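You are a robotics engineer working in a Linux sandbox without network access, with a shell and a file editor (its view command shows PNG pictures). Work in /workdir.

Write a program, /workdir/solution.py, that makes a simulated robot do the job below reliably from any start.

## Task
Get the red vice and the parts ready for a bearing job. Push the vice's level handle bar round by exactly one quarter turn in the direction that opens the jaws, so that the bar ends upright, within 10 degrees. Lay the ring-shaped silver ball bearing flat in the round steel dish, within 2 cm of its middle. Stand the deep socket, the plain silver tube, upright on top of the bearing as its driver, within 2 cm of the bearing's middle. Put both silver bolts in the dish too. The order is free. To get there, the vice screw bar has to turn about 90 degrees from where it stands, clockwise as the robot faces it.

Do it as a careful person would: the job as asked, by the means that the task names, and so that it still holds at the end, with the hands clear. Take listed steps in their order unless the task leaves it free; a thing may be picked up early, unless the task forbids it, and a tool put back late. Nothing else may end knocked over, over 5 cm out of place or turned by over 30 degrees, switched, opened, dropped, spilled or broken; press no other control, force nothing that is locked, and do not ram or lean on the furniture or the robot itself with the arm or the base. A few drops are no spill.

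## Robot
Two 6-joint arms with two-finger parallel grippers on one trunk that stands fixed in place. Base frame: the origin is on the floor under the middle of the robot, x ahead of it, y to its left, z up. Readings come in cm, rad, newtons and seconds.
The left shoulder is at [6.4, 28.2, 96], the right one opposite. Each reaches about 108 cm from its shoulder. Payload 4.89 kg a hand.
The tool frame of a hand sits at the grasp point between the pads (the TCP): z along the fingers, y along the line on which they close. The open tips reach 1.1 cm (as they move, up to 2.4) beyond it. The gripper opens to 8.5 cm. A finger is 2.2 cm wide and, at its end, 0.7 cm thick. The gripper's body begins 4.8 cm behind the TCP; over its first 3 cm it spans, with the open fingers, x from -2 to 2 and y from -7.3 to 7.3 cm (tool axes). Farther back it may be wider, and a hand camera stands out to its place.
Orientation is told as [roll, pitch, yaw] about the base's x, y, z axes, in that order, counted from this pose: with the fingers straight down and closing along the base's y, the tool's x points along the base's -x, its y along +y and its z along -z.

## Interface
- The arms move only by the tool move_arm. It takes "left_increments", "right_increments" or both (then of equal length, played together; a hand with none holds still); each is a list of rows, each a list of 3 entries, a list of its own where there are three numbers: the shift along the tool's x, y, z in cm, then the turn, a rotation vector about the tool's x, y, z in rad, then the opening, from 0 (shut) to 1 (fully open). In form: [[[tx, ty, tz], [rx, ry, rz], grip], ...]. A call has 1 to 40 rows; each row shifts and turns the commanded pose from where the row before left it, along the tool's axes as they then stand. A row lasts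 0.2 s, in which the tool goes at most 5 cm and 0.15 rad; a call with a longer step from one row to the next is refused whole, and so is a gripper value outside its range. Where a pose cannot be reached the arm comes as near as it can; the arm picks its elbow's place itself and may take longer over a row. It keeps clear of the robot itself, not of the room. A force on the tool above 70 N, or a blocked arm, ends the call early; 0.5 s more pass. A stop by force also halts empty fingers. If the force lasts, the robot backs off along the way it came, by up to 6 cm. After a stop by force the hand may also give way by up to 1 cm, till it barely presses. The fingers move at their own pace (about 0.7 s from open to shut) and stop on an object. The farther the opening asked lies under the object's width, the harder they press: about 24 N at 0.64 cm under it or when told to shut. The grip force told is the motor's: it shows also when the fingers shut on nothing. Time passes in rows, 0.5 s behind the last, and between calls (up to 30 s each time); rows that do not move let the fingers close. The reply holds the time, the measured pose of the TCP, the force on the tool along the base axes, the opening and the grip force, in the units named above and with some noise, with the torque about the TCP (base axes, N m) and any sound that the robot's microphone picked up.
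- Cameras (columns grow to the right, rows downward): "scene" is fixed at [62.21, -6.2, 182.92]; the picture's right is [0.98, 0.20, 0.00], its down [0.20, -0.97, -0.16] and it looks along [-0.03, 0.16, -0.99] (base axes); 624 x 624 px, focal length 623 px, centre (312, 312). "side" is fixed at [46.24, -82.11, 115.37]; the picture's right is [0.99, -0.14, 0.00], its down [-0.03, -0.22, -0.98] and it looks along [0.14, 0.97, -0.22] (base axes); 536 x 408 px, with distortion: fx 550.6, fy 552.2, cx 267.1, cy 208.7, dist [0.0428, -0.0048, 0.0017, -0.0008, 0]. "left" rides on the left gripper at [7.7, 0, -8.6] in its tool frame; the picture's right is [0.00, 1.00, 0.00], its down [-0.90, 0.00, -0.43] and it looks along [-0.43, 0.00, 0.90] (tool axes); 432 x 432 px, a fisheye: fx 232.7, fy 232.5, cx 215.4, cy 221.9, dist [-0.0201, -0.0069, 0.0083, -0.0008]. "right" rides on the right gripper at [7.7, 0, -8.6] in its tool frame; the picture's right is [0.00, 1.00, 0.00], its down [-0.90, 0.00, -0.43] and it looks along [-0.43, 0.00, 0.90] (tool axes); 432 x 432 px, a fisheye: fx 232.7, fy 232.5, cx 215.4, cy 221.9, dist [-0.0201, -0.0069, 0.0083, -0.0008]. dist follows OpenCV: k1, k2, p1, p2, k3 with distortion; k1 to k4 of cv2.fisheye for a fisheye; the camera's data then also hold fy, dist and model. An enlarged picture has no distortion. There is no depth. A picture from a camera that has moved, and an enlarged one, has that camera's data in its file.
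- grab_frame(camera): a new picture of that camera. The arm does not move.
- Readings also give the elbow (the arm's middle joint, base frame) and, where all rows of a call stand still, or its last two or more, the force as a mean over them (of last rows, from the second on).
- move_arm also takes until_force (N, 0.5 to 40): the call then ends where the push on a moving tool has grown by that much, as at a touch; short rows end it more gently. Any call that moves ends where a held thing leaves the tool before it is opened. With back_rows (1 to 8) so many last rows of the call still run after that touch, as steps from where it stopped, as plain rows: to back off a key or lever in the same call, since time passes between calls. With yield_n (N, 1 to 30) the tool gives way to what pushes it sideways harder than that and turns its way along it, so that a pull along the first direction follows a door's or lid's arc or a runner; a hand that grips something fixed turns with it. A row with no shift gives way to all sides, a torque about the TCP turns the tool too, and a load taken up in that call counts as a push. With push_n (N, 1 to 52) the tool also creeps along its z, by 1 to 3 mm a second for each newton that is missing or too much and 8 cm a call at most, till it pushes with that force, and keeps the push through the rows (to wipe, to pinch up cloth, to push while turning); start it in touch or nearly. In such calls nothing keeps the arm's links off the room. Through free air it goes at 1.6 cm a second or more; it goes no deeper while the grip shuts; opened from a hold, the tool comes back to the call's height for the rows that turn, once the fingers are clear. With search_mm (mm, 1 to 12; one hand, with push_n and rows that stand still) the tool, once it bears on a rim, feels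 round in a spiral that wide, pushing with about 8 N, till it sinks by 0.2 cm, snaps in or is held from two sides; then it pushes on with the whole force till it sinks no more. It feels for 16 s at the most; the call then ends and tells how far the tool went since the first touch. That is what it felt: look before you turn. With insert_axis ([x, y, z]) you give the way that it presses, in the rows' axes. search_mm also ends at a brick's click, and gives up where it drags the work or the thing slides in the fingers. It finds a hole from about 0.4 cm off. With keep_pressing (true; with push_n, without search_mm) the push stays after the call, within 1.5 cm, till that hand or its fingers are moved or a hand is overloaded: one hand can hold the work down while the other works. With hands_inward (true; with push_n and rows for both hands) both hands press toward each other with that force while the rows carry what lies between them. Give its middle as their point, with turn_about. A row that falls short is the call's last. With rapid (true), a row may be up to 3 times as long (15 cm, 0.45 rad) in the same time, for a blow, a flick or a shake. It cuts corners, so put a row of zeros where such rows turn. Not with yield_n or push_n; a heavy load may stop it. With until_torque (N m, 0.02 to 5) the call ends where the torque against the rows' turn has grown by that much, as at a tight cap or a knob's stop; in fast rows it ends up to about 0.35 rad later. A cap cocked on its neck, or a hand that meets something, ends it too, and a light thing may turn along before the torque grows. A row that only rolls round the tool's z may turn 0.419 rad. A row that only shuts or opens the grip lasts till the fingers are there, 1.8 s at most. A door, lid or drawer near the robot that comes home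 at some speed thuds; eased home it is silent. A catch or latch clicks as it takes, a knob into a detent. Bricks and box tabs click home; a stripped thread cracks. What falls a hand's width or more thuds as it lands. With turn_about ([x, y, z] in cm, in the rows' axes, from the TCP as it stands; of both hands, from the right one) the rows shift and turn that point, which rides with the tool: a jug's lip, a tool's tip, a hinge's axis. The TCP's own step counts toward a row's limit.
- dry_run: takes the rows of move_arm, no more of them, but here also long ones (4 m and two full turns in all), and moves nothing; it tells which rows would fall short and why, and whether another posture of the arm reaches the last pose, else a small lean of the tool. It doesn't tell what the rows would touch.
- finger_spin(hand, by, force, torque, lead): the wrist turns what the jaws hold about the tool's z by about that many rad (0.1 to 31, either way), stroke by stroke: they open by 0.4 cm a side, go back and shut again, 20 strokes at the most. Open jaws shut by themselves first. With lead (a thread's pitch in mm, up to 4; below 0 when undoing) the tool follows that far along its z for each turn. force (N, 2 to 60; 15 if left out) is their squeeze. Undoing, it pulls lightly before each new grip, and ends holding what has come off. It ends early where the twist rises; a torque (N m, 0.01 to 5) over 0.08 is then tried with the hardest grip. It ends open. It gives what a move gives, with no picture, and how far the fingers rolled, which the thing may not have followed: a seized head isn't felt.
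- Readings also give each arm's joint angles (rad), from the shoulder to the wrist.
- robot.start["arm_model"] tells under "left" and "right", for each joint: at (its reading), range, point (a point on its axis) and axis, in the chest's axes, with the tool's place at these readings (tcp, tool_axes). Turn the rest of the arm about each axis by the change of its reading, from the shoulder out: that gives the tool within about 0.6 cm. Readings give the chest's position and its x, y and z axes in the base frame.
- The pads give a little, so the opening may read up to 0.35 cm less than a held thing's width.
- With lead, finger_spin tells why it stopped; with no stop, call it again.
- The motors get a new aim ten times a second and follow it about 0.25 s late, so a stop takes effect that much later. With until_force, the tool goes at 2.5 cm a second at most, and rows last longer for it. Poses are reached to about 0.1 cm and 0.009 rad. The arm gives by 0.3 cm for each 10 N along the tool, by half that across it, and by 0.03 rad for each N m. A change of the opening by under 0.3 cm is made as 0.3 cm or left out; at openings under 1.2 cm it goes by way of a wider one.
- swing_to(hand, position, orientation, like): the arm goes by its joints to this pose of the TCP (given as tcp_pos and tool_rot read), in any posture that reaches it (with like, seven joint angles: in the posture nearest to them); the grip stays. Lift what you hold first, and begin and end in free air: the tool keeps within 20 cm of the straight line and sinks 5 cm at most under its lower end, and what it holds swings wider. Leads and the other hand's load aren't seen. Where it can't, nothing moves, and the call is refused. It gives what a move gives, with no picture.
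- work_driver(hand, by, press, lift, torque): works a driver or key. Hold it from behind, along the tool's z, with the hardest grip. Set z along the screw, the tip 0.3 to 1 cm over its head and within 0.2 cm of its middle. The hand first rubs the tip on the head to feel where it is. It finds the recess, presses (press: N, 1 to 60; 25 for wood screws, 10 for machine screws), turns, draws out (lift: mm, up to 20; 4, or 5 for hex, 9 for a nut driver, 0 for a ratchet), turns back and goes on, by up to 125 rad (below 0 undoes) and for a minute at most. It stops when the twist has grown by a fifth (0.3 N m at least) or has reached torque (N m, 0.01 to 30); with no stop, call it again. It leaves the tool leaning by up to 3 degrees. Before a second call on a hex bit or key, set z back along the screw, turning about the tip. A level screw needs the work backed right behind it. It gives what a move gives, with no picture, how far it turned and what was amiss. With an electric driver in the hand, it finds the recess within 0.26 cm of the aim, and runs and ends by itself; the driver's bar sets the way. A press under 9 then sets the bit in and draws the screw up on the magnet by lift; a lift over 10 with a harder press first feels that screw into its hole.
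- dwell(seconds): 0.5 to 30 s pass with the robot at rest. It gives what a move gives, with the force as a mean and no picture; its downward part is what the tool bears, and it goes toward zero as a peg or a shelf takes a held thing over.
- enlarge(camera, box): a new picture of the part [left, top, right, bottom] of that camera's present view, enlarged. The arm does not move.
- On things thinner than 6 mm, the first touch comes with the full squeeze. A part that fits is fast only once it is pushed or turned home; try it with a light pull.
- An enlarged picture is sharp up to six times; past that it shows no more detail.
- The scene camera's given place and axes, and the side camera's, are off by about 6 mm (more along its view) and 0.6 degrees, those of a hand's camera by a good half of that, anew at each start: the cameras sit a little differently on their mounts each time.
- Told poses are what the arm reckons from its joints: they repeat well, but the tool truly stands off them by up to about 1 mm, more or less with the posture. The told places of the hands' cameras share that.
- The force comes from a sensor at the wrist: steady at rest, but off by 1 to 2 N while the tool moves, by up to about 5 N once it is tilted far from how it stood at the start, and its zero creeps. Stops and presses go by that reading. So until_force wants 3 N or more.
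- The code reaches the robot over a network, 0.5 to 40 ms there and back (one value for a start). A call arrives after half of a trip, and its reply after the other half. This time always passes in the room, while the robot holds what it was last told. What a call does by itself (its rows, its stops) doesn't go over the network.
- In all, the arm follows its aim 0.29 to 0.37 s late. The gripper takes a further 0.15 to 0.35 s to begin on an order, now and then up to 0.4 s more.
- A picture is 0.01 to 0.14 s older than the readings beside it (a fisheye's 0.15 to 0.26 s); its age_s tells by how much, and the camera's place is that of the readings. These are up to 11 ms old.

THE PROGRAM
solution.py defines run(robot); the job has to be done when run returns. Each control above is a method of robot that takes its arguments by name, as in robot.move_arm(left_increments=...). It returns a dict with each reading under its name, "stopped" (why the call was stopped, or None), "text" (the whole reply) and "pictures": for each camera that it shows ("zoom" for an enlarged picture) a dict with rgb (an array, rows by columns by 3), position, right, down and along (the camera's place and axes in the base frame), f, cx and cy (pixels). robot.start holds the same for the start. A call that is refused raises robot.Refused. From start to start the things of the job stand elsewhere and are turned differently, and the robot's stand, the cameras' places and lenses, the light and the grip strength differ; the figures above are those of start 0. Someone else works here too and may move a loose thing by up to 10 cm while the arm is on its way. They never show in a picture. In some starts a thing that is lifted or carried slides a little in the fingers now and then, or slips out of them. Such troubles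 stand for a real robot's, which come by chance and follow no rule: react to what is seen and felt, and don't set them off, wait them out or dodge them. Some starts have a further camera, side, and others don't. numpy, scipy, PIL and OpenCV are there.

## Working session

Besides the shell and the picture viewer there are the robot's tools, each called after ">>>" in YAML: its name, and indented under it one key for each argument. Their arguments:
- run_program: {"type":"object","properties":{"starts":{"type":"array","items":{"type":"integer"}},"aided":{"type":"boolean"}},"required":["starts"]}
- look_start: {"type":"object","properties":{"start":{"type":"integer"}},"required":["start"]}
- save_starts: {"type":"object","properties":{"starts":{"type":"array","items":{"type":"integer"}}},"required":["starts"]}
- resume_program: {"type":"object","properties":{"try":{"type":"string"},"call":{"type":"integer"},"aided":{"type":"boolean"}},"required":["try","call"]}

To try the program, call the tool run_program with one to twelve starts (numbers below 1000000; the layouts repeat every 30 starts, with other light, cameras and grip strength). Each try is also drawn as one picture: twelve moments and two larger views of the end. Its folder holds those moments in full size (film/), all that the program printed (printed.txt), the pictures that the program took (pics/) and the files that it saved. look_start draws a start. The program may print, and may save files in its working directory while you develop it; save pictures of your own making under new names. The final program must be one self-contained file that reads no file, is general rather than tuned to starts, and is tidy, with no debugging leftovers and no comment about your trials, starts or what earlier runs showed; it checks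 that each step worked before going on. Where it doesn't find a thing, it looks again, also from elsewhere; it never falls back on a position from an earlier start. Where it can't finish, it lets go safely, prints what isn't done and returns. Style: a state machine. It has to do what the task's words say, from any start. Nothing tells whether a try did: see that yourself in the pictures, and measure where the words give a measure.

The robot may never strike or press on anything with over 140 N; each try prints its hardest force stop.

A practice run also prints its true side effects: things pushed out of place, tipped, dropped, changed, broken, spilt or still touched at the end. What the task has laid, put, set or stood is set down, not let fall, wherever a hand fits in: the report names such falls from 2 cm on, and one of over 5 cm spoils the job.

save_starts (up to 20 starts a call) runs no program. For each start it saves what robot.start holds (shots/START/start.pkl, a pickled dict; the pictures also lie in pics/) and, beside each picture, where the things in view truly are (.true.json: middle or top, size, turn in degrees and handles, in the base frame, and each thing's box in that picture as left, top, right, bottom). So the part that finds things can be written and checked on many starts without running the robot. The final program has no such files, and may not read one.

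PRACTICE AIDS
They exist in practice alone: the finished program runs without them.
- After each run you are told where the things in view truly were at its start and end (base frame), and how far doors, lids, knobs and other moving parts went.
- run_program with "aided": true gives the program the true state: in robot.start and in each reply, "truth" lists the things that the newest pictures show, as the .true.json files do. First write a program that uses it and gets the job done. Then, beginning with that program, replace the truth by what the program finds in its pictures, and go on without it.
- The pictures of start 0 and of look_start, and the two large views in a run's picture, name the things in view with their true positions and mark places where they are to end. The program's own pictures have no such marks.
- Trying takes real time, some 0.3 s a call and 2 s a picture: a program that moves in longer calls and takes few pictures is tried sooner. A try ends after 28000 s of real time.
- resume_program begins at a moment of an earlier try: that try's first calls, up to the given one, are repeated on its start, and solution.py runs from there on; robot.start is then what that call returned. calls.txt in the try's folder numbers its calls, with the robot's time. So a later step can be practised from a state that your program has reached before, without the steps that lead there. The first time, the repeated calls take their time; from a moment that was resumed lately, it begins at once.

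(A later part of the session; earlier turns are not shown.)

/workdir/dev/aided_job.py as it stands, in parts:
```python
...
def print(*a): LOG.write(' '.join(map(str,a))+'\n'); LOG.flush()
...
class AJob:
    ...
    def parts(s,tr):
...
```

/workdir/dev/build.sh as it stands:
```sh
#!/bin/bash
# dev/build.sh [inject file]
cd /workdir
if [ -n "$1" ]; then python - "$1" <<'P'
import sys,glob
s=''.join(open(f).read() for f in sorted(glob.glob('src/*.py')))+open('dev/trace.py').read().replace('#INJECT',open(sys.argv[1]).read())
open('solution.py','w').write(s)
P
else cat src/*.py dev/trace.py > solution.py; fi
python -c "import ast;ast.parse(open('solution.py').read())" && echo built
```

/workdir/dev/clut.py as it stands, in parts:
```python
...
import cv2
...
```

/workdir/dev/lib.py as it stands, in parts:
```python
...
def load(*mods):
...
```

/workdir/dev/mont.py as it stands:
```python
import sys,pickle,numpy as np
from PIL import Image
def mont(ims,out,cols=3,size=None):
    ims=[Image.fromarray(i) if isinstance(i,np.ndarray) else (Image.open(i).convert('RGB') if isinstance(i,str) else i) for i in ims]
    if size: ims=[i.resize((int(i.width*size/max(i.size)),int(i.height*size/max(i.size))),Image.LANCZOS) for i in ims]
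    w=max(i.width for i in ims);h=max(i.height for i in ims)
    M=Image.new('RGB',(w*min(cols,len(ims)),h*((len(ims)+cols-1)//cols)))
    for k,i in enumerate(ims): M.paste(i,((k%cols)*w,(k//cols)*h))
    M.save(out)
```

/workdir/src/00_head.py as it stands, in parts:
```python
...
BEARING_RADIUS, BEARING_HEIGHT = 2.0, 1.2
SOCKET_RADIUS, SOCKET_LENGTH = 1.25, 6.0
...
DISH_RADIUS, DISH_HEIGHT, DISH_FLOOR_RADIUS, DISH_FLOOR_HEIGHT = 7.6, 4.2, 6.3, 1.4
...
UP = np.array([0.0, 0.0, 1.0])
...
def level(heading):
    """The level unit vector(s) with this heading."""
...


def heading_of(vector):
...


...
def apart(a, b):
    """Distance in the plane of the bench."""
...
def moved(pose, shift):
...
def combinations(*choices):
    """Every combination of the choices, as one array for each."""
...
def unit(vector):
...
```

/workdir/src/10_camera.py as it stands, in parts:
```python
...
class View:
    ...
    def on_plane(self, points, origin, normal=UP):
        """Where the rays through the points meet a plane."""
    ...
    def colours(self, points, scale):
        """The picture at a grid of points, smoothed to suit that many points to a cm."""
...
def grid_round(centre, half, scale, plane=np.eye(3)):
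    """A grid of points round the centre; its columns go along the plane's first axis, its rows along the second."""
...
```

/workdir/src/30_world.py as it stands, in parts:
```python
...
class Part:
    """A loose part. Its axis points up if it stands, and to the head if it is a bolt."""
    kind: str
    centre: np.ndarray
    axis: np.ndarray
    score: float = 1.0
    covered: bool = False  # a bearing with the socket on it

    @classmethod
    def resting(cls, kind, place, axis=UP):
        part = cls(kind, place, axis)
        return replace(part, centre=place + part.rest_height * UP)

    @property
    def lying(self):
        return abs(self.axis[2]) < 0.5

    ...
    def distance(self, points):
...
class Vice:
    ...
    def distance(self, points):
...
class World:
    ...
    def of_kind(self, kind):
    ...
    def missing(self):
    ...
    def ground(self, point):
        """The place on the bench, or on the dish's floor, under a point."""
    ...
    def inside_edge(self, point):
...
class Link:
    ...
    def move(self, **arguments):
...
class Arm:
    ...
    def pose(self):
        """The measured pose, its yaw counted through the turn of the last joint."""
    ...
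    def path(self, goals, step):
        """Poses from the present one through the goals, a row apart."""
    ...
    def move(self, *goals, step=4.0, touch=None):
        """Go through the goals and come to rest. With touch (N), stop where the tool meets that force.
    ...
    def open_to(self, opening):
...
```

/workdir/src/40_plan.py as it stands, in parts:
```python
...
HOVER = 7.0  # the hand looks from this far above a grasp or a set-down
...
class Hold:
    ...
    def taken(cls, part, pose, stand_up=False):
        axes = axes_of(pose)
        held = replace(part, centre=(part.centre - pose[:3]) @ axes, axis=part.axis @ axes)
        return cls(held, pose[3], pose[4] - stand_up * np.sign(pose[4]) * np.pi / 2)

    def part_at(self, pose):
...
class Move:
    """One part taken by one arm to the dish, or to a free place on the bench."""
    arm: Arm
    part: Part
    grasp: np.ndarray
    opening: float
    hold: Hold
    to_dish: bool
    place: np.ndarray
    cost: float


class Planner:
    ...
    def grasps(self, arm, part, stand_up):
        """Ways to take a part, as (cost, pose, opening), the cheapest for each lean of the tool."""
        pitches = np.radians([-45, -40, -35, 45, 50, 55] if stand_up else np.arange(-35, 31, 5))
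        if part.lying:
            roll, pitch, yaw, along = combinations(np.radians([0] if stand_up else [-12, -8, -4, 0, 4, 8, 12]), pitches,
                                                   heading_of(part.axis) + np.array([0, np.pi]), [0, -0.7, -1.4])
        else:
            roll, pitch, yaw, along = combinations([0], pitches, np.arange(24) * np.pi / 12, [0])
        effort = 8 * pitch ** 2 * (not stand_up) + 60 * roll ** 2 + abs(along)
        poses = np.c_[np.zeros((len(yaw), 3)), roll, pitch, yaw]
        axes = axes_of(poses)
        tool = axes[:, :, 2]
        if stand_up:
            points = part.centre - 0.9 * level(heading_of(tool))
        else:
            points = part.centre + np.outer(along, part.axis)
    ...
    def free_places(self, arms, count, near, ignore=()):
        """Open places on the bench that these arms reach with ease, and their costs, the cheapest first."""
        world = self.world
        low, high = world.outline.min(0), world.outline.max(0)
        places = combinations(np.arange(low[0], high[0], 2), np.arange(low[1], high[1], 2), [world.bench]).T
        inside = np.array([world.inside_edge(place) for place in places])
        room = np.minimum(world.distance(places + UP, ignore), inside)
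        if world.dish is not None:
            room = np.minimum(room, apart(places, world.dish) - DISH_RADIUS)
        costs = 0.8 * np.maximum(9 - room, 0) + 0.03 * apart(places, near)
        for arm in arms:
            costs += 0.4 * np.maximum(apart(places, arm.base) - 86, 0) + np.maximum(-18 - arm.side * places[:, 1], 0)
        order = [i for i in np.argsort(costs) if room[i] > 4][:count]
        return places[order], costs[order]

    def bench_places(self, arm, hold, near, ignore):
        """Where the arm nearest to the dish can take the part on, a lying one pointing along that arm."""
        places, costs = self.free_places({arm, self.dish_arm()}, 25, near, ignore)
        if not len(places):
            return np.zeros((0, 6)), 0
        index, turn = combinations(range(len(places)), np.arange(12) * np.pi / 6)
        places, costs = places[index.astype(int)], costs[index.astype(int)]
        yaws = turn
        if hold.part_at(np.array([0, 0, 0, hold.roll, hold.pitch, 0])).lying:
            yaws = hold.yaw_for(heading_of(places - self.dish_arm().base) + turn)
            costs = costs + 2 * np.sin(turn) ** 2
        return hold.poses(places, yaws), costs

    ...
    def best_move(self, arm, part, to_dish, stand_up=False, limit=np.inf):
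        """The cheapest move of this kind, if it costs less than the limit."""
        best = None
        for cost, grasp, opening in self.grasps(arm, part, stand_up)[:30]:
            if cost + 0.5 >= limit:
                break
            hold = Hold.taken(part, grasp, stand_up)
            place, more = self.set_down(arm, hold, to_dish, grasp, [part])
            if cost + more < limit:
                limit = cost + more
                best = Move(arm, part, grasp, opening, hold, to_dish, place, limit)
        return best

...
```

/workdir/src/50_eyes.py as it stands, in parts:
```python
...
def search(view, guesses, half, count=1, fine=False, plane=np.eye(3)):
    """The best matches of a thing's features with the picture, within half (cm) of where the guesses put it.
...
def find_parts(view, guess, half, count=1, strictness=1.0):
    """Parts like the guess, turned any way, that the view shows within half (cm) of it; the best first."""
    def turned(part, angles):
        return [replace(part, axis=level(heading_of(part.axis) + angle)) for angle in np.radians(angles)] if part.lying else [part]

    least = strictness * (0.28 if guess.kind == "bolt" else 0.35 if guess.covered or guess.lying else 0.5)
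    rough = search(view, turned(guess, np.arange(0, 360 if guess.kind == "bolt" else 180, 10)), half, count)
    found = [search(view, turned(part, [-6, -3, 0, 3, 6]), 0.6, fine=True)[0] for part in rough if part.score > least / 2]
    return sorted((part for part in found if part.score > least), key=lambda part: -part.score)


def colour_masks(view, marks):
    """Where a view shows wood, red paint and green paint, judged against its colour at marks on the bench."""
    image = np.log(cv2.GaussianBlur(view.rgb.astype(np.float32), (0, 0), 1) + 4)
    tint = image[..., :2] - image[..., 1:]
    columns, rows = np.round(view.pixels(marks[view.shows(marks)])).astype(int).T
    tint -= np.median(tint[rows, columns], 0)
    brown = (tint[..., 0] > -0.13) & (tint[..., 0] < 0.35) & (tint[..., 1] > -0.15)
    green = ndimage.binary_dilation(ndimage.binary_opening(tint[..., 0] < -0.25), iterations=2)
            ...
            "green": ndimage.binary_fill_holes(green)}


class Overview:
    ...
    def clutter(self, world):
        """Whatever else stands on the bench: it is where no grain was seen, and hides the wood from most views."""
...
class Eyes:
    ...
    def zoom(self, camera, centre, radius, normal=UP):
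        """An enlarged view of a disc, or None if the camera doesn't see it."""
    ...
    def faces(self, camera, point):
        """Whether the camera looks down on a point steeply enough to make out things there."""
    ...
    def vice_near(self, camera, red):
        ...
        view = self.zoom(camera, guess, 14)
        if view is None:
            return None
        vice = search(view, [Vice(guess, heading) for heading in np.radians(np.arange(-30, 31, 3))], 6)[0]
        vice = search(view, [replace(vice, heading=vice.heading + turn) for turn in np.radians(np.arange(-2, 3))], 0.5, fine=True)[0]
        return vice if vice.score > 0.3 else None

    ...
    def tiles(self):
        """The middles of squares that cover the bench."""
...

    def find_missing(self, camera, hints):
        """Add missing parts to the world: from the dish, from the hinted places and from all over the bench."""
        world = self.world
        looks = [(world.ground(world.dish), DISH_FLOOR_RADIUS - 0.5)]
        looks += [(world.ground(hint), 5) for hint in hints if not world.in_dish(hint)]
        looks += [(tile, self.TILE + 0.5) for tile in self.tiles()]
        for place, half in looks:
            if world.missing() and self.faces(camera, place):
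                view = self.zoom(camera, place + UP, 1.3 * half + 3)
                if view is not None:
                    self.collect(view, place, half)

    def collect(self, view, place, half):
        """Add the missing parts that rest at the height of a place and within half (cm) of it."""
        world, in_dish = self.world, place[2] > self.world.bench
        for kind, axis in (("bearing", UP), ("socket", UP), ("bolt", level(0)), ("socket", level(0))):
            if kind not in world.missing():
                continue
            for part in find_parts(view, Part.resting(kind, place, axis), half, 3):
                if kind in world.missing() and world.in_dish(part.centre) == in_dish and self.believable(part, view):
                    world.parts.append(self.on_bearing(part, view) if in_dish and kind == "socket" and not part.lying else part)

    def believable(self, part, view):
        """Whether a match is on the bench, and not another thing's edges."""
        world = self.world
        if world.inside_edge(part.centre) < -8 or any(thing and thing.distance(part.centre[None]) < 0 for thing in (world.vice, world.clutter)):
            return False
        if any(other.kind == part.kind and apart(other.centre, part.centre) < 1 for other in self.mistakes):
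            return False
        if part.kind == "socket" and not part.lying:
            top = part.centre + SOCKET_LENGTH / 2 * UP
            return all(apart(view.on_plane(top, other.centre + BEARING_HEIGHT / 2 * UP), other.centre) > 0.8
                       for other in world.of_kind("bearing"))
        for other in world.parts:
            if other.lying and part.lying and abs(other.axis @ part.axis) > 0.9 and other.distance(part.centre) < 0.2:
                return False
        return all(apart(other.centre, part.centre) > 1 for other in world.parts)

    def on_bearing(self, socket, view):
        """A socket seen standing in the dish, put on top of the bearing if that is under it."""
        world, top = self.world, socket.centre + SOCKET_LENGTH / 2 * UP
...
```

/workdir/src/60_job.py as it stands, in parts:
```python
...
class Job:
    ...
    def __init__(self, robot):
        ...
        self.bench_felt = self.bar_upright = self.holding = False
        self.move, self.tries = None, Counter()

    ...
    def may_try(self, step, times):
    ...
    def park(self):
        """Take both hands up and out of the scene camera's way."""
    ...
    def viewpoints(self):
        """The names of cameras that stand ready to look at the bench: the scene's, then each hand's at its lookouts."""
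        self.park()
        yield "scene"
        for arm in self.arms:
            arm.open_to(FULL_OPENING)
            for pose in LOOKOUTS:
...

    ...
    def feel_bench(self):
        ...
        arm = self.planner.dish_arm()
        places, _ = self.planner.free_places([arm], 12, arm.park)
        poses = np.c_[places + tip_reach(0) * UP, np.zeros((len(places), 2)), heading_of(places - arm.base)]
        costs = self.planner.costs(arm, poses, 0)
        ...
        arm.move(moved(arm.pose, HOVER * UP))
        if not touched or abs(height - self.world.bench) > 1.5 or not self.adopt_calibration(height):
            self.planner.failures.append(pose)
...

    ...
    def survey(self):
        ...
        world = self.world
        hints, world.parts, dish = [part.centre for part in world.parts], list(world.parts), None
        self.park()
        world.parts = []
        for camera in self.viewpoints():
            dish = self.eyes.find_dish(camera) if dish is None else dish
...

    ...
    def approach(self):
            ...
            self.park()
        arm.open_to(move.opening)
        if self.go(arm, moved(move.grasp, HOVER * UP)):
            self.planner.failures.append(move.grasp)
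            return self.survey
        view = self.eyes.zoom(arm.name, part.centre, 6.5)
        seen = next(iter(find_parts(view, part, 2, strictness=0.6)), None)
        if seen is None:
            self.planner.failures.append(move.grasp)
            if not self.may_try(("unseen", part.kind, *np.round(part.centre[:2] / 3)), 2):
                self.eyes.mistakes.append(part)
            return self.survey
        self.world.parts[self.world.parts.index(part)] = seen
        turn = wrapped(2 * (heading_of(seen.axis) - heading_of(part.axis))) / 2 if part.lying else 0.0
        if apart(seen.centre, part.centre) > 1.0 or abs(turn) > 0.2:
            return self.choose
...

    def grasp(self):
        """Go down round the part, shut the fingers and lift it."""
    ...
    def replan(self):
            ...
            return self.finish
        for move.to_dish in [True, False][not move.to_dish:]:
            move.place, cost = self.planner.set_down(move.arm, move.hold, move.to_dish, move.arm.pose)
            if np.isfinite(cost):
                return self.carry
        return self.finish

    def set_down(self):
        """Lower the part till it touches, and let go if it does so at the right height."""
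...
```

```bash
cd /workdir; python - <<'E'
def sub(f,a,b):
    s=open(f).read(); assert s.count(a)==1,(f,a,s.count(a)); open(f,'w').write(s.replace(a,b))
W,P,Y,J='src/30_world.py','src/40_plan.py','src/50_eyes.py','src/60_job.py'
sub(W,'''    """A loose part. Its axis points up if it stands, and to the head if it is a bolt."""''',
 '''    """A loose part. Its axis points up if it stands, and to the head if it is a bolt."""''')
sub(W,'''    covered: bool = False  # a bearing with the socket on it
''','''    covered: bool = False  # a bearing with the socket on it
    mouth: np.ndarray = None  # the way that a lying socket's open end faces, once that has been seen
''')
sub(P,'''        pitches = np.radians([-45, -40, -35, 45, 50, 55] if stand_up else np.arange(-35, 31, 5))
        if part.lying:
            roll, pitch, yaw, along = combinations(np.radians([0] if stand_up else [-12, -8, -4, 0, 4, 8, 12]), pitches,
                                                   heading_of(part.axis) + np.array([0, np.pi]), [0, -0.7, -1.4])
        else:
''','''        pitches, ends = np.radians(np.arange(-35, 31, 5)), heading_of(np.array([part.axis, -part.axis]))
        if stand_up:  # from its open end, which then comes up
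            yaws = ends if part.mouth is None else [heading_of(-part.mouth)]
            roll, pitch, yaw, along = combinations([0], np.radians([-45, -40, -35, -30]), yaws, [0])
        elif part.lying:
            roll, pitch, yaw, along = combinations(np.radians(np.arange(-12, 13, 4)), pitches, ends, [0, -0.7, -1.4])
        else:
''')
sub(P,'''        return cls(held, pose[3], pose[4] - stand_up * np.sign(pose[4]) * np.pi / 2)
''','''        return cls(held, pose[3], pose[4] + stand_up * np.pi / 2)
''')
sub(P,'''        """Where the arm nearest to the dish can take the part on, a lying one pointing along that arm."""''',
'''        """Where the arm nearest to the dish can take the part on: a bolt along that arm, a lying socket across it."""''')
sub(P,'''            costs = costs + 2 * np.sin(turn) ** 2
''','''            costs = costs + 2 * (np.sin(turn) if hold.part.kind == "bolt" else np.cos(turn)) ** 2
''')
sub(P,'''        if world.dish is not None:
            room = np.minimum(room, apart(places, world.dish) - DISH_RADIUS)
''','''        room = np.minimum.reduce([room, apart(places, world.dish) - DISH_RADIUS, world.clutter.distance(places + UP) - 4])
''')
sub(P,'''    hold: Hold
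    to_dish: bool
''','''    hold: Hold
    stand_up: bool
    to_dish: bool
''')
sub(P,"Move(arm, part, grasp, opening, hold, to_dish, place, limit)","Move(arm, part, grasp, opening, hold, stand_up, to_dish, place, limit)")

sub(Y,'''    least = strictness * (0.28 if guess.kind == "bolt" else 0.35 if guess.covered or guess.lying else 0.5)
''','''    if view is None:
        return []
    least = strictness * (0.28 if guess.kind == "bolt" else 0.38 if guess.covered or guess.lying else 0.5)
''')
sub(Y,'''def colour_masks(view, marks):''','''def mouth_seen(view, socket):
    """The way that a lying socket's open end faces, from whether the end towards the camera is dark."""
    near = socket.axis * np.sign(socket.axis @ (view.position - socket.centre))
    face = grid_round(socket.centre + SOCKET_LENGTH / 2 * near, 0.5, 10, np.array([np.cross(UP, near), UP]))
    dark = np.median(view.colours(face, 10)) < 0.55 * np.median(view.colours(grid_round(socket.centre, 5, 4), 4))
    return near if dark else -near


def colour_masks(view, marks):''')
s=open(Y).read()
a=s.index('    def find_missing(self, camera, hints):'); b=s.index('    def on_bearing(')
s=s[:a]+'''    def find_missing(self, camera, hints):
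        """Add missing parts to the world: from the dish, from the hinted places and from all over the bench."""
        world, taken = self.world, []
        looks = [(world.ground(world.dish), DISH_FLOOR_RADIUS - 0.5)]
        looks += [(world.ground(hint), 5) for hint in hints if not world.in_dish(hint)]
        looks += [(tile, self.TILE + 0.5) for tile in self.tiles()]
        for place, half in looks:
            if world.missing() and self.faces(camera, place):
                view = self.zoom(camera, place + UP, 1.3 * half + 3)
                taken.append((view, place, half))
                for guess in (Part.resting("bearing", place), Part.resting("socket", place), Part.resting("bolt", place, level(0))):
                    for part in self.matches(view, guess, half):
                        standing_in_dish = part.kind == "socket" and world.in_dish(part.centre)
                        world.parts.append(self.on_bearing(part, view) if standing_in_dish else part)
        fallen = [part for view, place, half in taken for part in self.matches(view, Part.resting("socket", place, level(0)), half)]
        world.parts += sorted(fallen, key=lambda part: part.score)[-1:]

    def matches(self, view, guess, half):
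        """Believable parts like the guess within half (cm) of it, for as long as one of their kind is missing."""
        world = self.world
        in_dish = guess.centre[2] - guess.rest_height > world.bench + DISH_FLOOR_HEIGHT / 2
        for part in find_parts(view, guess, half, 4) if guess.kind in world.missing() else []:
            if guess.kind in world.missing() and world.in_dish(part.centre) == in_dish and self.believable(part, view):
                yield part

    def believable(self, part, view):
        """Whether a match is on the bench, and not another thing's edges."""
        world = self.world
        if world.inside_edge(part.centre) < -8 or min(world.vice.distance(part.centre), world.clutter.distance(part.centre[None])) < 0:
            return False
        if any(other.kind == part.kind and apart(other.centre, part.centre) < 1.5 for other in self.mistakes):
            return False
        if part.kind == "socket" and not part.lying:
            top = part.centre + SOCKET_LENGTH / 2 * UP
            return all(apart(view.on_plane(top, other.centre + BEARING_HEIGHT / 2 * UP), other.centre) > 0.8
                       for other in world.of_kind("bearing"))
        if part.kind == "socket":
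            sight = part.centre + np.outer(np.arange(25), unit(view.position - part.centre))
            if world.vice.distance(sight).min() < 0.5 or world.clutter.distance(sight).min() < 2:
                return False
        for other in world.parts:
            if other.lying and part.lying and abs(other.axis @ part.axis) > 0.9 and other.distance(part.centre) < 0.2:
                return False
        return all(apart(other.centre, part.centre) > 1 for other in world.parts)

'''+s[b:]
open(Y,'w').write(s)

sub(J,'''        places, _ = self.planner.free_places([arm], 12, arm.park)
''','''        places, _ = self.planner.free_places([arm], 12, self.marks.mean(0))
''')
sub(J,"abs(height - self.world.bench) > 1.5 or","abs(height - self.world.bench) > 1.0 or")
sub(J,'''        hints, world.parts, dish = [part.centre for part in world.parts], list(world.parts), None
        self.park()
        world.parts = []
''','''        self.park()
        hints, dish = [part.centre for part in world.parts], None
        world.parts = []
''')
sub(J,'''        if seen is None:
            self.planner.failures.append(move.grasp)
            if not self.may_try(("unseen", part.kind, *np.round(part.centre[:2] / 3)), 2):
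                self.eyes.mistakes.append(part)
            return self.survey
        self.world.parts[self.world.parts.index(part)] = seen
''','''        if seen is None:
            return self.missed()
        self.world.parts[self.world.parts.index(part)] = seen
        if move.stand_up:
            seen.mouth = mouth_seen(view, seen)
            if seen.mouth @ level(move.grasp[5]) > 0 and self.may_try("mouth", 4):
                return self.choose
''')
sub(J,'''            arm.open_to(move.opening)
        self.planner.failures.append(move.grasp)
        arm.move(moved(arm.pose, HOVER * UP), step=1.5)
        return self.survey
''','''            arm.open_to(move.opening)
        arm.move(moved(arm.pose, HOVER * UP), step=1.5)
        return self.missed()

    def missed(self):
        """The part wasn't where it had been seen. If that keeps happening at one place, the match there is false."""
        part = self.move.part
        self.planner.failures.append(self.move.grasp)
        self.misses.append(part)
        if sum(other.kind == part.kind and apart(other.centre, part.centre) < 1.5 for other in self.misses) > 3:
            self.eyes.mistakes.append(part)
        return self.survey
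''')
sub(J,"self.move, self.tries = None, Counter()","self.move, self.misses, self.tries = None, [], Counter()")
sub(J,'''        for move.to_dish in [True, False][not move.to_dish:]:
            move.place, cost = self.planner.set_down(move.arm, move.hold, move.to_dish, move.arm.pose)
            if np.isfinite(cost):
                return self.carry
        return self.finish
''','''        move.place, cost = self.planner.set_down(move.arm, move.hold, move.to_dish, move.arm.pose)
        if np.isfinite(cost):
            return self.carry
        move.to_dish = False
        return self.replan
''')
E
dev/build.sh
cat > dev/brief.py <<'E'
import sys,glob,re
for d in sorted(glob.glob('runs/'+sys.argv[1])):
    L=[l.rstrip() for l in open(d+'/log.txt') if not l.startswith('      pic')]
    out=[]
    for l in L:
        if l.startswith('    stop'):
            if 'TOUCH' in l: out.append('T%s'%re.search(r'err \[.*?, .*?, (.*?)\]',l).group(1))
            else: out.append('<'+('slip' if 'held thing' in l else l[9:90])+'>')
        elif l.startswith('    '): out.append('<'+l[4:60]+'>')
        else:
            st,nx=l.split()[0].split('>'); w=l.split()
            if st in('choose','replan') and nx!='finish': out.append('| %s%s %s %s %s'%('RE'*(st=='replan'),w[4][0],re.match(r'[a-z~]+',w[5]).group(),'DISH' if 'DISH' in l else 'bench',w[-1]))
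            elif st in('calibrate','feel_bench'): out.append('%s(%s)'%(st[:4],w[5]))
            elif (st,nx) in(('approach','survey'),('approach','choose'),('grasp','survey'),('carry','replan'),('aim','replan'),('set_down','replan'),('set_down','recover'),('choose','finish'),('replan','finish'),('turn_bar','turn_bar'),('survey','survey')) or st=='finish': out.append(st+'>'+nx+(' '.join(w[1:4]) if st=='finish' else ''))
            elif st=='survey' and l.count(' s0.')!=4: out.append('MISSING')
    print(d[5:],' '.join(out)); print('   ',open(d+'/printed.txt').read().strip()[-300:])
E
```

```text
built
```

>>> run_program:
  starts: [6,11,31,15,18,19]
  aided: true

```text
start 6: the program ran to its end; ended at 409 s after 182 calls; force stops 0; side effects: none; picture: runs/011_start6/film.png
truly, at the start (base frame, cm): vice screw bar middle [55.0, 12.0, 84.6], turned to 0.0 degrees (shut 0.0, open 200.0); ball bearing race middle [68.9, 1.2, 80.6], turned -27.0 degrees; steel parts dish middle [86.3, 31.4, 82.1], turned 173.0 degrees; deep socket middle [70.7, -26.6, 83.0], turned -149.0 degrees; bolt middle [89.0, -27.0, 80.9], turned -128.0 degrees; bolt middle [83.7, -19.7, 80.9], turned -45.0 degrees; bench grinder plug middle [64.9, 29.5, 88.5], turned 90.0 degrees; vice jaw middle [62.5, 12.0, 87.0], slid to 0.0 (shut 0.0, open 8.0); bench grinder cord middle [71.3, 33.9, 81.2]; bench grinder wheels middle [83.0, 50.0, 92.5], turned to 0.0 degrees (shut 0.0, open 180.0)
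truly, at the end (base frame, cm): vice screw bar middle [54.8, 12.0, 84.6], turned to 89.4 degrees (shut 0.0, open 200.0); ball bearing race middle [86.2, 31.4, 82.0], turned 78.0 degrees; steel parts dish middle [86.3, 31.4, 82.1], turned 173.0 degrees; deep socket middle [86.2, 31.6, 85.6], turned -31.0 degrees; bolt middle [89.5, 31.1, 82.3], turned -98.0 degrees; bolt middle [82.6, 31.8, 82.3], turned 88.0 degrees; bench grinder plug middle [64.9, 29.5, 88.5], turned 90.0 degrees; bench grinder cord middle [71.3, 33.9, 81.2]; bench grinder wheels middle [83.0, 50.0, 92.5], turned to 0.0 degrees (shut 0.0, open 180.0); vice jaw middle [62.3, 12.0, 87.0], slid to 0.15 (shut 0.0, open 8.0)
truly, parts that move: vice screw bar turns from 0 (shut) to 200 (open) degrees: 0 at the start, 0 to 89.4 on the way, 89.4 at the end; vice jaw slides from 0 (shut) to 80 (open) mm: 0 at the start, 0 to 1.5 on the way, 1.5 at the end; bench grinder wheels turns from 0 (shut) to 180 (open) degrees: 0 at the start, 0 to 0 on the way, 0 at the end; shop scale tare button slides from 0 (shut) to 2 (open) mm: -0 at the start, -0 to -0 on the way, -0 at the end
The job is done.

start 11: the program ran to its end; ended at 323 s after 148 calls; force stops 0; side effects: none; picture: runs/011_start11/film.png
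truly, at the start (base frame, cm): vice screw bar middle [55.0, 12.0, 84.6], turned to 0.0 degrees (shut 0.0, open 200.0); ball bearing race middle [92.5, -6.8, 80.6], turned 53.0 degrees; steel parts dish middle [85.2, 15.8, 82.1], turned -127.0 degrees; deep socket middle [89.9, -22.7, 83.0], turned -130.0 degrees; bolt middle [90.3, 0.9, 80.9], turned 47.0 degrees; bolt middle [62.1, -22.8, 80.7], turned -6.0 degrees; bench grinder plug middle [64.9, 29.5, 88.5], turned 90.0 degrees; vice jaw middle [62.5, 12.0, 87.0], slid to 0.0 (shut 0.0, open 8.0); bench grinder cord middle [71.3, 33.9, 81.2]; bench grinder wheels middle [83.0, 50.0, 92.5], turned to 0.0 degrees (shut 0.0, open 180.0)
truly, at the end (base frame, cm): vice screw bar middle [54.8, 12.0, 84.6], turned to 89.9 degrees (shut 0.0, open 200.0); ball bearing race middle [85.1, 15.9, 82.0], turned 68.0 degrees; steel parts dish middle [85.2, 15.8, 82.1], turned -127.0 degrees; deep socket middle [85.2, 15.9, 85.6], turned -131.0 degrees; bolt middle [81.8, 17.1, 82.3], turned -111.0 degrees; bolt middle [89.2, 14.6, 82.3], turned 73.0 degrees; bench grinder plug middle [64.9, 29.5, 88.5], turned 90.0 degrees; bench grinder cord middle [71.3, 33.9, 81.2]; bench grinder wheels middle [83.0, 50.0, 92.5], turned to 0.0 degrees (shut 0.0, open 180.0); vice jaw middle [62.3, 12.0, 87.0], slid to 0.15 (shut 0.0, open 8.0)
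truly, parts that move: vice screw bar turns from 0 (shut) to 200 (open) degrees: 0 at the start, 0 to 89.9 on the way, 89.9 at the end; vice jaw slides from 0 (shut) to 80 (open) mm: 0 at the start, 0 to 1.5 on the way, 1.5 at the end; bench grinder wheels turns from 0 (shut) to 180 (open) degrees: 0 at the start, 0 to 0 on the way, 0 at the end; shop scale tare button slides from 0 (shut) to 2 (open) mm: -0 at the start, -0 to -0 on the way, -0 at the end
The job is done.

start 31: the program ran to its end; ended at 465 s after 227 calls; force stops 0; side effects: none; picture: runs/011_start31/film.png
truly, at the start (base frame, cm): vice screw bar middle [55.0, 7.0, 84.6], turned to 0.0 degrees (shut 0.0, open 200.0); ball bearing race middle [93.2, -8.5, 80.6], turned -93.0 degrees; steel parts dish middle [94.7, 16.1, 82.1], turned -59.0 degrees; deep socket middle [73.4, -15.6, 83.0], turned 83.0 degrees; bolt middle [87.2, -15.3, 80.9], turned -3.0 degrees; bolt middle [68.0, -30.1, 80.9], turned -40.0 degrees; bench grinder plug middle [64.8, 24.5, 88.5], turned 90.0 degrees; vice jaw middle [62.5, 7.0, 87.0], slid to 0.0 (shut 0.0, open 8.0); bench grinder cord middle [71.3, 28.9, 81.2]; bench grinder wheels middle [83.0, 45.0, 92.5], turned to 0.0 degrees (shut 0.0, open 180.0)
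truly, at the end (base frame, cm): vice screw bar middle [54.8, 7.0, 84.6], turned to 92.2 degrees (shut 0.0, open 200.0); ball bearing race middle [94.6, 16.1, 82.0], turned -93.0 degrees; steel parts dish middle [94.7, 16.1, 82.1], turned -59.0 degrees; deep socket middle [94.6, 16.1, 85.6], turned 80.0 degrees; bolt middle [91.7, 17.8, 82.3], turned 73.0 degrees; bolt middle [98.2, 15.0, 82.3], turned -107.0 degrees; bench grinder plug middle [64.8, 24.5, 88.5], turned 90.0 degrees; bench grinder wheels middle [83.0, 45.0, 92.5], turned to 0.0 degrees (shut 0.0, open 180.0); bench grinder cord middle [71.3, 28.9, 81.2]
truly, parts that move: vice screw bar turns from 0 (shut) to 200 (open) degrees: 0 at the start, 0 to 92.2 on the way, 92.2 at the end; vice jaw slides from 0 (shut) to 80 (open) mm: 0 at the start, 0 to 1.5 on the way, 1.5 at the end; bench grinder wheels turns from 0 (shut) to 180 (open) degrees: 0 at the start, 0 to 0 on the way, 0 at the end; shop scale tare button slides from 0 (shut) to 2 (open) mm: -0 at the start, -0 to -0 on the way, -0 at the end
The job is done.

start 15: the program ran to its end; ended at 1270 s after 621 calls; force stops 0; side effects: none; picture: runs/011_start15/film.png
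truly, at the start (base frame, cm): vice screw bar middle [55.0, 7.0, 84.6], turned to 0.0 degrees (shut 0.0, open 200.0); ball bearing race middle [78.2, -14.5, 80.6], turned -104.0 degrees; steel parts dish middle [100.0, 18.7, 82.1], turned -92.0 degrees; deep socket middle [68.4, -5.3, 83.0], turned 121.0 degrees; bolt middle [86.2, -7.9, 80.9], turned -151.0 degrees; bolt middle [95.0, -5.9, 80.9], turned -42.0 degrees; bench grinder plug middle [64.8, 24.5, 88.5], turned 90.0 degrees; bench grinder wheels middle [83.0, 45.0, 92.5], turned to 0.0 degrees (shut 0.0, open 180.0); bench grinder cord middle [71.3, 28.9, 81.2]; vice jaw middle [62.5, 7.0, 87.0], slid to 0.0 (shut 0.0, open 8.0)
truly, at the end (base frame, cm): vice screw bar middle [54.8, 7.0, 84.6], turned to 91.0 degrees (shut 0.0, open 200.0); ball bearing race middle [84.7, 10.8, 80.6], turned 142.0 degrees; steel parts dish middle [100.0, 18.7, 82.1], turned -92.0 degrees; deep socket middle [68.4, -5.3, 83.0], turned 121.0 degrees; bolt middle [103.8, 17.0, 82.3], turned -110.0 degrees; bolt middle [95.0, -5.9, 80.9], turned -42.0 degrees; bench grinder plug middle [64.8, 24.5, 88.5], turned 90.0 degrees; bench grinder wheels middle [83.0, 45.0, 92.5], turned to 0.0 degrees (shut 0.0, open 180.0); bench grinder cord middle [71.3, 28.9, 81.2]
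truly, parts that move: vice screw bar turns from 0 (shut) to 200 (open) degrees: 0 at the start, 0 to 91 on the way, 91 at the end; bench grinder wheels turns from 0 (shut) to 180 (open) degrees: 0 at the start, 0 to 0 on the way, 0 at the end; vice jaw slides from 0 (shut) to 80 (open) mm: 0 at the start, 0 to 1.5 on the way, 1.5 at the end; shop scale tare button slides from 0 (shut) to 2 (open) mm: -0 at the start, -0 to -0 on the way, -0 at the end
Not done: both bolts in the dish; the bearing in the middle of the dish; the socket upright on the bearing.

start 18: the program ran to its end; ended at 405 s after 185 calls; force stops 0; side effects: none; picture: runs/011_start18/film.png
truly, at the start (base frame, cm): vice screw bar middle [55.0, 12.0, 84.6], turned to 0.0 degrees (shut 0.0, open 200.0); ball bearing race middle [90.1, -3.0, 80.6], turned -60.0 degrees; steel parts dish middle [88.1, 25.1, 82.1], turned 120.0 degrees; deep socket middle [71.0, -24.9, 83.0], turned -150.0 degrees; bolt middle [65.1, -8.5, 80.9], turned -170.0 degrees; bolt middle [92.9, -22.1, 80.9], turned -5.0 degrees; bench grinder plug middle [64.9, 29.5, 88.5], turned 90.0 degrees; vice jaw middle [62.5, 12.0, 87.0], slid to 0.0 (shut 0.0, open 8.0); bench grinder cord middle [71.3, 33.9, 81.2]; bench grinder wheels middle [83.0, 50.0, 92.5], turned to 0.0 degrees (shut 0.0, open 180.0)
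truly, at the end (base frame, cm): vice screw bar middle [54.8, 12.0, 84.6], turned to 90.3 degrees (shut 0.0, open 200.0); ball bearing race middle [88.2, 25.0, 82.0], turned -44.0 degrees; steel parts dish middle [88.1, 25.1, 82.1], turned 120.0 degrees; deep socket middle [88.0, 25.0, 85.6], turned -106.0 degrees; bolt middle [84.4, 25.9, 82.3], turned -102.0 degrees; bolt middle [91.9, 24.1, 82.3], turned -105.0 degrees; bench grinder plug middle [64.9, 29.5, 88.5], turned 90.0 degrees; bench grinder cord middle [71.3, 33.9, 81.2]; bench grinder wheels middle [83.0, 50.0, 92.5], turned to 0.0 degrees (shut 0.0, open 180.0); vice jaw middle [62.3, 12.0, 87.0], slid to 0.15 (shut 0.0, open 8.0)
truly, parts that move: vice screw bar turns from 0 (shut) to 200 (open) degrees: 0 at the start, 0 to 90.3 on the way, 90.3 at the end; vice jaw slides from 0 (shut) to 80 (open) mm: 0 at the start, 0 to 1.5 on the way, 1.5 at the end; bench grinder wheels turns from 0 (shut) to 180 (open) degrees: 0 at the start, 0 to 0 on the way, 0 at the end; shop scale tare button slides from 0 (shut) to 2 (open) mm: -0 at the start, -0 to -0 on the way, -0 at the end
The job is done.

start 19: the program ran to its end; ended at 360 s after 180 calls; force stops 0; side effects: none; picture: runs/011_start19/film.png
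truly, at the start (base frame, cm): vice screw bar middle [55.0, 17.0, 84.6], turned to 0.0 degrees (shut 0.0, open 200.0); ball bearing race middle [64.1, 4.5, 80.6], turned 178.0 degrees; steel parts dish middle [87.7, 18.7, 82.1], turned -11.0 degrees; deep socket middle [84.5, 4.1, 83.0], turned -80.0 degrees; bolt middle [86.4, -3.2, 80.9], turned -17.0 degrees; bolt middle [79.1, -17.4, 80.9], turned 164.0 degrees; bench grinder plug middle [64.9, 34.5, 88.5], turned 90.0 degrees; vice jaw middle [62.5, 17.0, 87.0], slid to 0.0 (shut 0.0, open 8.0); bench grinder cord middle [71.3, 38.9, 81.2]; bench grinder wheels middle [83.0, 55.0, 92.5], turned to 0.0 degrees (shut 0.0, open 180.0)
truly, at the end (base frame, cm): vice screw bar middle [54.8, 17.0, 84.6], turned to 90.9 degrees (shut 0.0, open 200.0); ball bearing race middle [87.8, 18.6, 82.0], turned 103.0 degrees; steel parts dish middle [87.7, 18.7, 82.1], turned -11.0 degrees; deep socket middle [87.7, 18.5, 85.6], turned -81.0 degrees; bolt middle [84.4, 19.5, 82.3], turned 74.0 degrees; bolt middle [91.2, 17.6, 82.3], turned -108.0 degrees; bench grinder plug middle [64.9, 34.5, 88.5], turned 90.0 degrees; vice jaw middle [62.3, 17.0, 87.0], slid to 0.15 (shut 0.0, open 8.0); bench grinder cord middle [71.3, 38.9, 81.2]; bench grinder wheels middle [83.0, 55.0, 92.5], turned to 0.0 degrees (shut 0.0, open 180.0)
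truly, parts that move: vice screw bar turns from 0 (shut) to 200 (open) degrees: 0 at the start, 0 to 90.9 on the way, 90.9 at the end; vice jaw slides from 0 (shut) to 80 (open) mm: 0 at the start, 0 to 1.5 on the way, 1.5 at the end; bench grinder wheels turns from 0 (shut) to 180 (open) degrees: 0 at the start, 0 to 0 on the way, 0 at the end; shop scale tare button slides from 0 (shut) to 2 (open) mm: -0 at the start, -0 to -0 on the way, -0 at the end
The job is done.
```

```bash
cd /workdir; python dev/brief.py '011_*'
```

```text
011_start11 cali(80.29) T1.2 feel(79.99) turn_bar>turn_bar | l bolt DISH 1.3 T1.17 | l bolt DISH 2.4 T1.06 | l bearing DISH 2.7 T0.92 | r socket DISH 1.6 T0.89 choose>finish finish>None[322 cpu 67]
    The job is done.
011_start15 cali(79.79) T1.68 feel(79.98) turn_bar>turn_bar | l bolt DISH 2.5 T0.67 <REACH left hand out of reach, approached as far as the a> <left fell short err [52.22, -25.26, -17.76] w 1.85 F [2.9, -0.5, -3.1]> <REACH left hand out of reach, approached as far as the a> <left fell short err [-0.14, 0.05, -16.58] w 1.85 F [2.2, -0.9, -3.0]> | l bearing DISH 2.6 grasp>survey | l bearing DISH 2.6 T0.9 | l bearing bench 3.1 T0.88 | l bearing DISH 2.8 T0.94 | l bearing bench 3.3 <slip> | l bearing bench 10.0 T0.99 | l bearing DISH 2.8 T0.95 | l bearing bench 3.3 T0.93 | l bearing DISH 2.8 <slip> | l bearing DISH 2.8 T1.2 | l bearing bench 3.2 T0.88 | l bearing DISH 2.8 T0.96 | l bearing bench 3.5 T1.16 | l bearing DISH 2.8 <slip> | l bearing DISH 2.7 <slip> | l bearing bench 2.7 T0.88 | l bearing DISH 2.8 T1.04 | l bearing bench 3.5 T0.89 | l bearing DISH 2.8 <slip> | l bearing DISH 2.8 <slip> | l bearing DISH 2.9 T0.91 | l bearing bench 3.4 T0.95 | l bearing DISH 2.8 T0.92 | l bearing bench 3.5 T1.06 | l bearing DISH 2.8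 <slip> | l bearing DISH 4.3 T0.9 | l bearing bench 3.6 T0.97 | l bearing DISH 2.8 T0.94 | l bearing bench 3.3 T0.94 choose>finish finish>None[1267 cpu 150]
    Not done: both bolts in the dish; the bearing in the middle of the dish; the socket upright on the bearing.
011_start18 cali(80.04) T1.42 feel(79.96) turn_bar>turn_bar | l bolt DISH 1.3 T0.79 | r bolt bench 1.0 T0.9 | l bolt DISH 1.3 T0.74 | r bearing bench 0.6 T0.93 | l bearing DISH 0.4 T0.9 | l socket DISH 0.3 T0.92 choose>finish finish>None[405 cpu 69]
    The job is done.
011_start19 cali(80.10) T1.35 feel(79.96) turn_bar>turn_bar | l bolt DISH 1.5 T0.74 | l bolt DISH 2.1 grasp>survey | l bolt DISH 1.5 T0.82 | l bearing DISH 1.3 T0.91 | l socket DISH 0.1 T0.9 choose>finish finish>None[359 cpu 73]
    The job is done.
011_start31 cali(79.80) T1.78 feel(80.08) turn_bar>turn_bar | l bolt DISH 2.5 approach>survey | l bolt DISH 4.3 approach>survey | l bolt DISH 5.5 approach>survey | r bolt bench 2.3 T0.92 | l bolt DISH 1.5 T0.79 | l bolt DISH 4.3 approach>survey | l bolt DISH 4.3 T0.92 | l bearing DISH 2.9 <slip> | l bearing DISH 1.6 T0.87 | l socket DISH 0.4 T0.93 choose>finish finish>None[464 cpu 85]
    The job is done.
011_start6 cali(79.93) T1.55 feel(79.98) turn_bar>turn_bar | r bolt bench 0.9 T0.85 | l bolt DISH 2.5 T0.89 | l bolt DISH 1.8 grasp>survey | l bolt DISH 1.7 T0.95 | l bearing DISH 2.0 T0.92 | l socket DISH 1.0 T0.87 choose>finish finish>None[409 cpu 86]
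    The job is done.
```

```bash
cd /workdir; grep -v "^      pic" runs/011_start15/log.txt | cut -c1-230 | sed -n 1,24p; echo; grep -B2 -A1 -E "^approach>survey" runs/011_start31/log.txt | cut -c1-260; python dev/clut.py 011_start15 011_start31; python - <<'E'
import sys; sys.path.insert(0,'dev')
from lib import *
P=pickle.load(open(f'runs/011_start31/pics.pkl','rb'))
mont([p['pic']['rgb'] for p in P if p['name'].startswith('approach')],'/tmp/l.png',5,300)
E
```

```text
calibrate>find_vice [48 cpu 10] bench 79.79 marks 4161
find_vice>survey [48 cpu 13] vice[54.9, 6.96, 84.39] h0.0 a0.0 s0.64 dish [99.86, 18.51, 79.79]
survey>feel_bench [48 cpu 29] dish[99.86, 18.51] socket[68.38, -5.29, 82.79] h0 s0.61 bearing[78.1, -14.49, 80.39] h0 s0.74 bolt[86.05, -7.99, 80.64] h29 s0.55 bolt[94.86, -6.04, 80.64] h137 s0.43
    stop left stopped in row 18 (left hand): TOUCH; the commanded pose now lies on t err [-0.0, -0.01, 1.68] w 0.0 F [0.0, 0.0, 1.1]
feel_bench>find_vice [93 cpu 31] bench 79.98 marks 4132
find_vice>turn_bar [99 cpu 32] vice[54.91, 6.98, 84.58] h0.0 a0.0 s0.65 dish [99.81, 18.51, 79.98]
turn_bar>turn_bar [126 cpu 33] 
turn_bar>survey [134 cpu 35] 
survey>choose [137 cpu 39] dish[99.81, 18.51] socket[68.28, -5.34, 82.98] h0 s0.71 bearing[78.1, -14.54, 80.58] h0 s0.80 bolt[86.0, -7.99, 80.83] h29 s0.58 bolt[94.86, -6.04, 80.83] h137 s0.49
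choose>approach [137 cpu 43] left bolt[86.0, -7.99, 80.83] h29 s0.58 DISH [85.42, -8.14, 82.96, -0.07, -0.26, 0.52] open 2.7 -> [102.11, 16.57, 84.45, -0.42, -0.26, 1.33] cost 2.5
approach>grasp [153 cpu 43] bolt[86.1, -8.14, 80.83] h29 s0.30 | truth g race[78.2, -14.5, 80.6] y-104 t0 s dish[100.0, 18.7, 82.1] y-92 t0 socket[68.4, -5.3, 83.0] y121 t0 bolt[86.2, -7.9, 80.9] y-151 t0 bolt[95.0, -5.9, 80.9] y-
grasp>carry [163 cpu 43] w 0.99
carry>aim [167 cpu 43] 
aim>set_down [167 cpu 43] bolt[86.1, -8.14, 80.83] h29 s0.30 | truth g race[78.2, -14.5, 80.6] y-104 t0 s dish[100.0, 18.7, 82.1] y-92 t0 socket[68.4, -5.3, 83.0] y121 t0 bolt[103.1, 17.1, 86.1] y-110 t19 bolt[95.0, -5.9, 80.9] y-
    stop left stopped in row 18 (left hand): TOUCH; the commanded pose now lies on t err [-0.01, -0.1, 0.67] w 0.96 F [2.4, -0.9, -1.1]
set_down>survey [180 cpu 43] 
    REACH left hand out of reach, approached as far as the arm can: row 2 (row 2: joint 3 at its end (1 is at the shoulder); short by 1.1 cm and 0.0 rad)
    stop left fell short err [52.22, -25.26, -17.76] w 1.85 F [2.9, -0.5, -3.1]
    REACH left hand out of reach, approached as far as the arm can: row 1 (row 1: joint 3 at its end (1 is at the shoulder); short by 2.4 cm and 0.0 rad)
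    stop left fell short err [-0.14, 0.05, -16.58] w 1.85 F [2.2, -0.9, -3.0]
survey>choose [186 cpu 47] dish[99.81, 18.51] bolt[103.46, 16.81, 82.23] h70 s0.51 socket[68.28, -5.34, 82.98] h0 s0.70 bearing[78.05, -14.54, 80.58] h0 s0.79 bolt[94.86, -6.04, 80.83] h137 s0.48
choose>approach [186 cpu 47] left bearing[78.05, -14.54, 80.58] h0 s0.79 DISH [77.09, -14.28, 82.69, 0.0, -0.44, -0.26] open 5.7 -> [98.86, 18.25, 84.09, 0.0, -0.44, 0.26] cost 2.6
approach>grasp [198 cpu 47] bearing[78.3, -14.69, 80.58] h0 s0.40 | truth g race[78.2, -14.5, 80.6] y-104 t0 s dish[100.0, 18.7, 82.1] y-92 t0 socket[68.4, -5.3, 83.0] y121 t0 bolt[103.8, 17.0, 82.3] y-110 t0 bolt[95.0, -5.9, 80.9
grasp>survey [210 cpu 47] w 5.67

survey>choose [135 cpu 34] dish[94.54, 16.15] bolt[68.05, -29.93, 80.93] h140 s0.51 socket[73.4, -15.49, 83.08] h0 s0.77 bolt[87.17, -15.04, 80.93] h180 s0.51 bearing[93.04, -8.39, 80.68] h0 s0.77
choose>approach [135 cpu 36] left bolt[68.05, -29.93, 80.93] h140 s0.51 DISH [67.55, -29.3, 83.08, -0.07, -0.35, -0.7] open 2.7 -> [97.1, 14.62, 84.51, -0.31, -0.35, 1.29] cost 2.5
approach>survey [150 cpu 37] bolt[68.05, -29.93, 80.93] h140 s0.51 | truth g race[93.2, -8.5, 80.6] y-93 t0 s dish[94.7, 16.1, 82.1] y-59 t0 socket[73.4, -15.6, 83.0] y83 t0 bolt[87.2, -15.3, 80.9] y-3 t0 bolt[68.0, -30.1, 80.9] y-40 t0
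      pic43 rough dish[94.54, 16.15, 80.08] s0.73
--
choose>approach [157 cpu 42] left bolt[68.05, -29.93, 80.93] h140 s0.51 DISH [68.87, -30.19, 83.18, -0.14, -0.26, -0.7] open 2.7 -> [97.58, 16.11, 84.5, -0.31, -0.26, 1.29] cost 4.3
      pic49 fine bolt[66.9, -29.28, 80.93] h140 s0.10
approach>survey [170 cpu 42] bolt[68.05, -29.93, 80.93] h140 s0.51 | truth g race[93.2, -8.5, 80.6] y-93 t0 s dish[94.7, 16.1, 82.1] y-59 t0 socket[73.4, -15.6, 83.0] y83 t0 bolt[87.2, -15.3, 80.9] y-3 t0 bolt[68.0, -30.1, 80.9] y-40 t0
      pic50 rough dish[94.54, 16.15, 80.08] s0.73
--
survey>choose [177 cpu 46] dish[94.54, 16.15] bolt[68.05, -29.93, 80.93] h140 s0.51 socket[73.4, -15.49, 83.08] h0 s0.76 bolt[87.17, -15.04, 80.93] h180 s0.51 bearing[93.04, -8.39, 80.68] h0 s0.76
choose>approach [177 cpu 49] left bolt[68.05, -29.93, 80.93] h140 s0.51 DISH [66.81, -29.12, 83.03, 0.07, -0.61, -0.7] open 2.7 -> [96.84, 14.01, 84.42, -0.31, -0.61, 1.29] cost 5.5
approach>survey [191 cpu 49] bolt[68.05, -29.93, 80.93] h140 s0.51 | truth g race[93.2, -8.5, 80.6] y-93 t0 s dish[94.7, 16.1, 82.1] y-59 t0 socket[73.4, -15.6, 83.0] y83 t0 bolt[87.2, -15.3, 80.9] y-3 t0 bolt[68.0, -30.1, 80.9] y-40 t0
      pic57 rough dish[94.54, 16.15, 80.08] s0.73
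--
choose>approach [287 cpu 71] left bolt[87.17, -15.04, 80.93] h180 s0.51 DISH [86.34, -14.7, 83.2, -0.14, -0.35, 0.0] open 2.7 -> [91.36, 17.04, 84.62, 0.0, -0.35, 1.29] cost 4.3
      pic76 fine bolt[86.42, -15.14, 80.93] h180 s0.15
approach>survey [300 cpu 72] bolt[87.17, -15.04, 80.93] h180 s0.51 | truth g race[93.2, -8.5, 80.6] y-93 t0 s dish[94.7, 16.1, 82.1] y-59 t0 socket[73.4, -15.6, 83.0] y83 t0 bolt[87.2, -15.3, 80.9] y-3 t0 bolt[98.2, 15.0, 82.3] y-107 t0
      pic77 rough dish[94.54, 16.15, 80.08] s0.73
011_start15 [ 57.83052961 -32.26746088  79.7918471 ] 26
011_start31 [ 58.09961372 -32.32651782  79.80031636] 25
```

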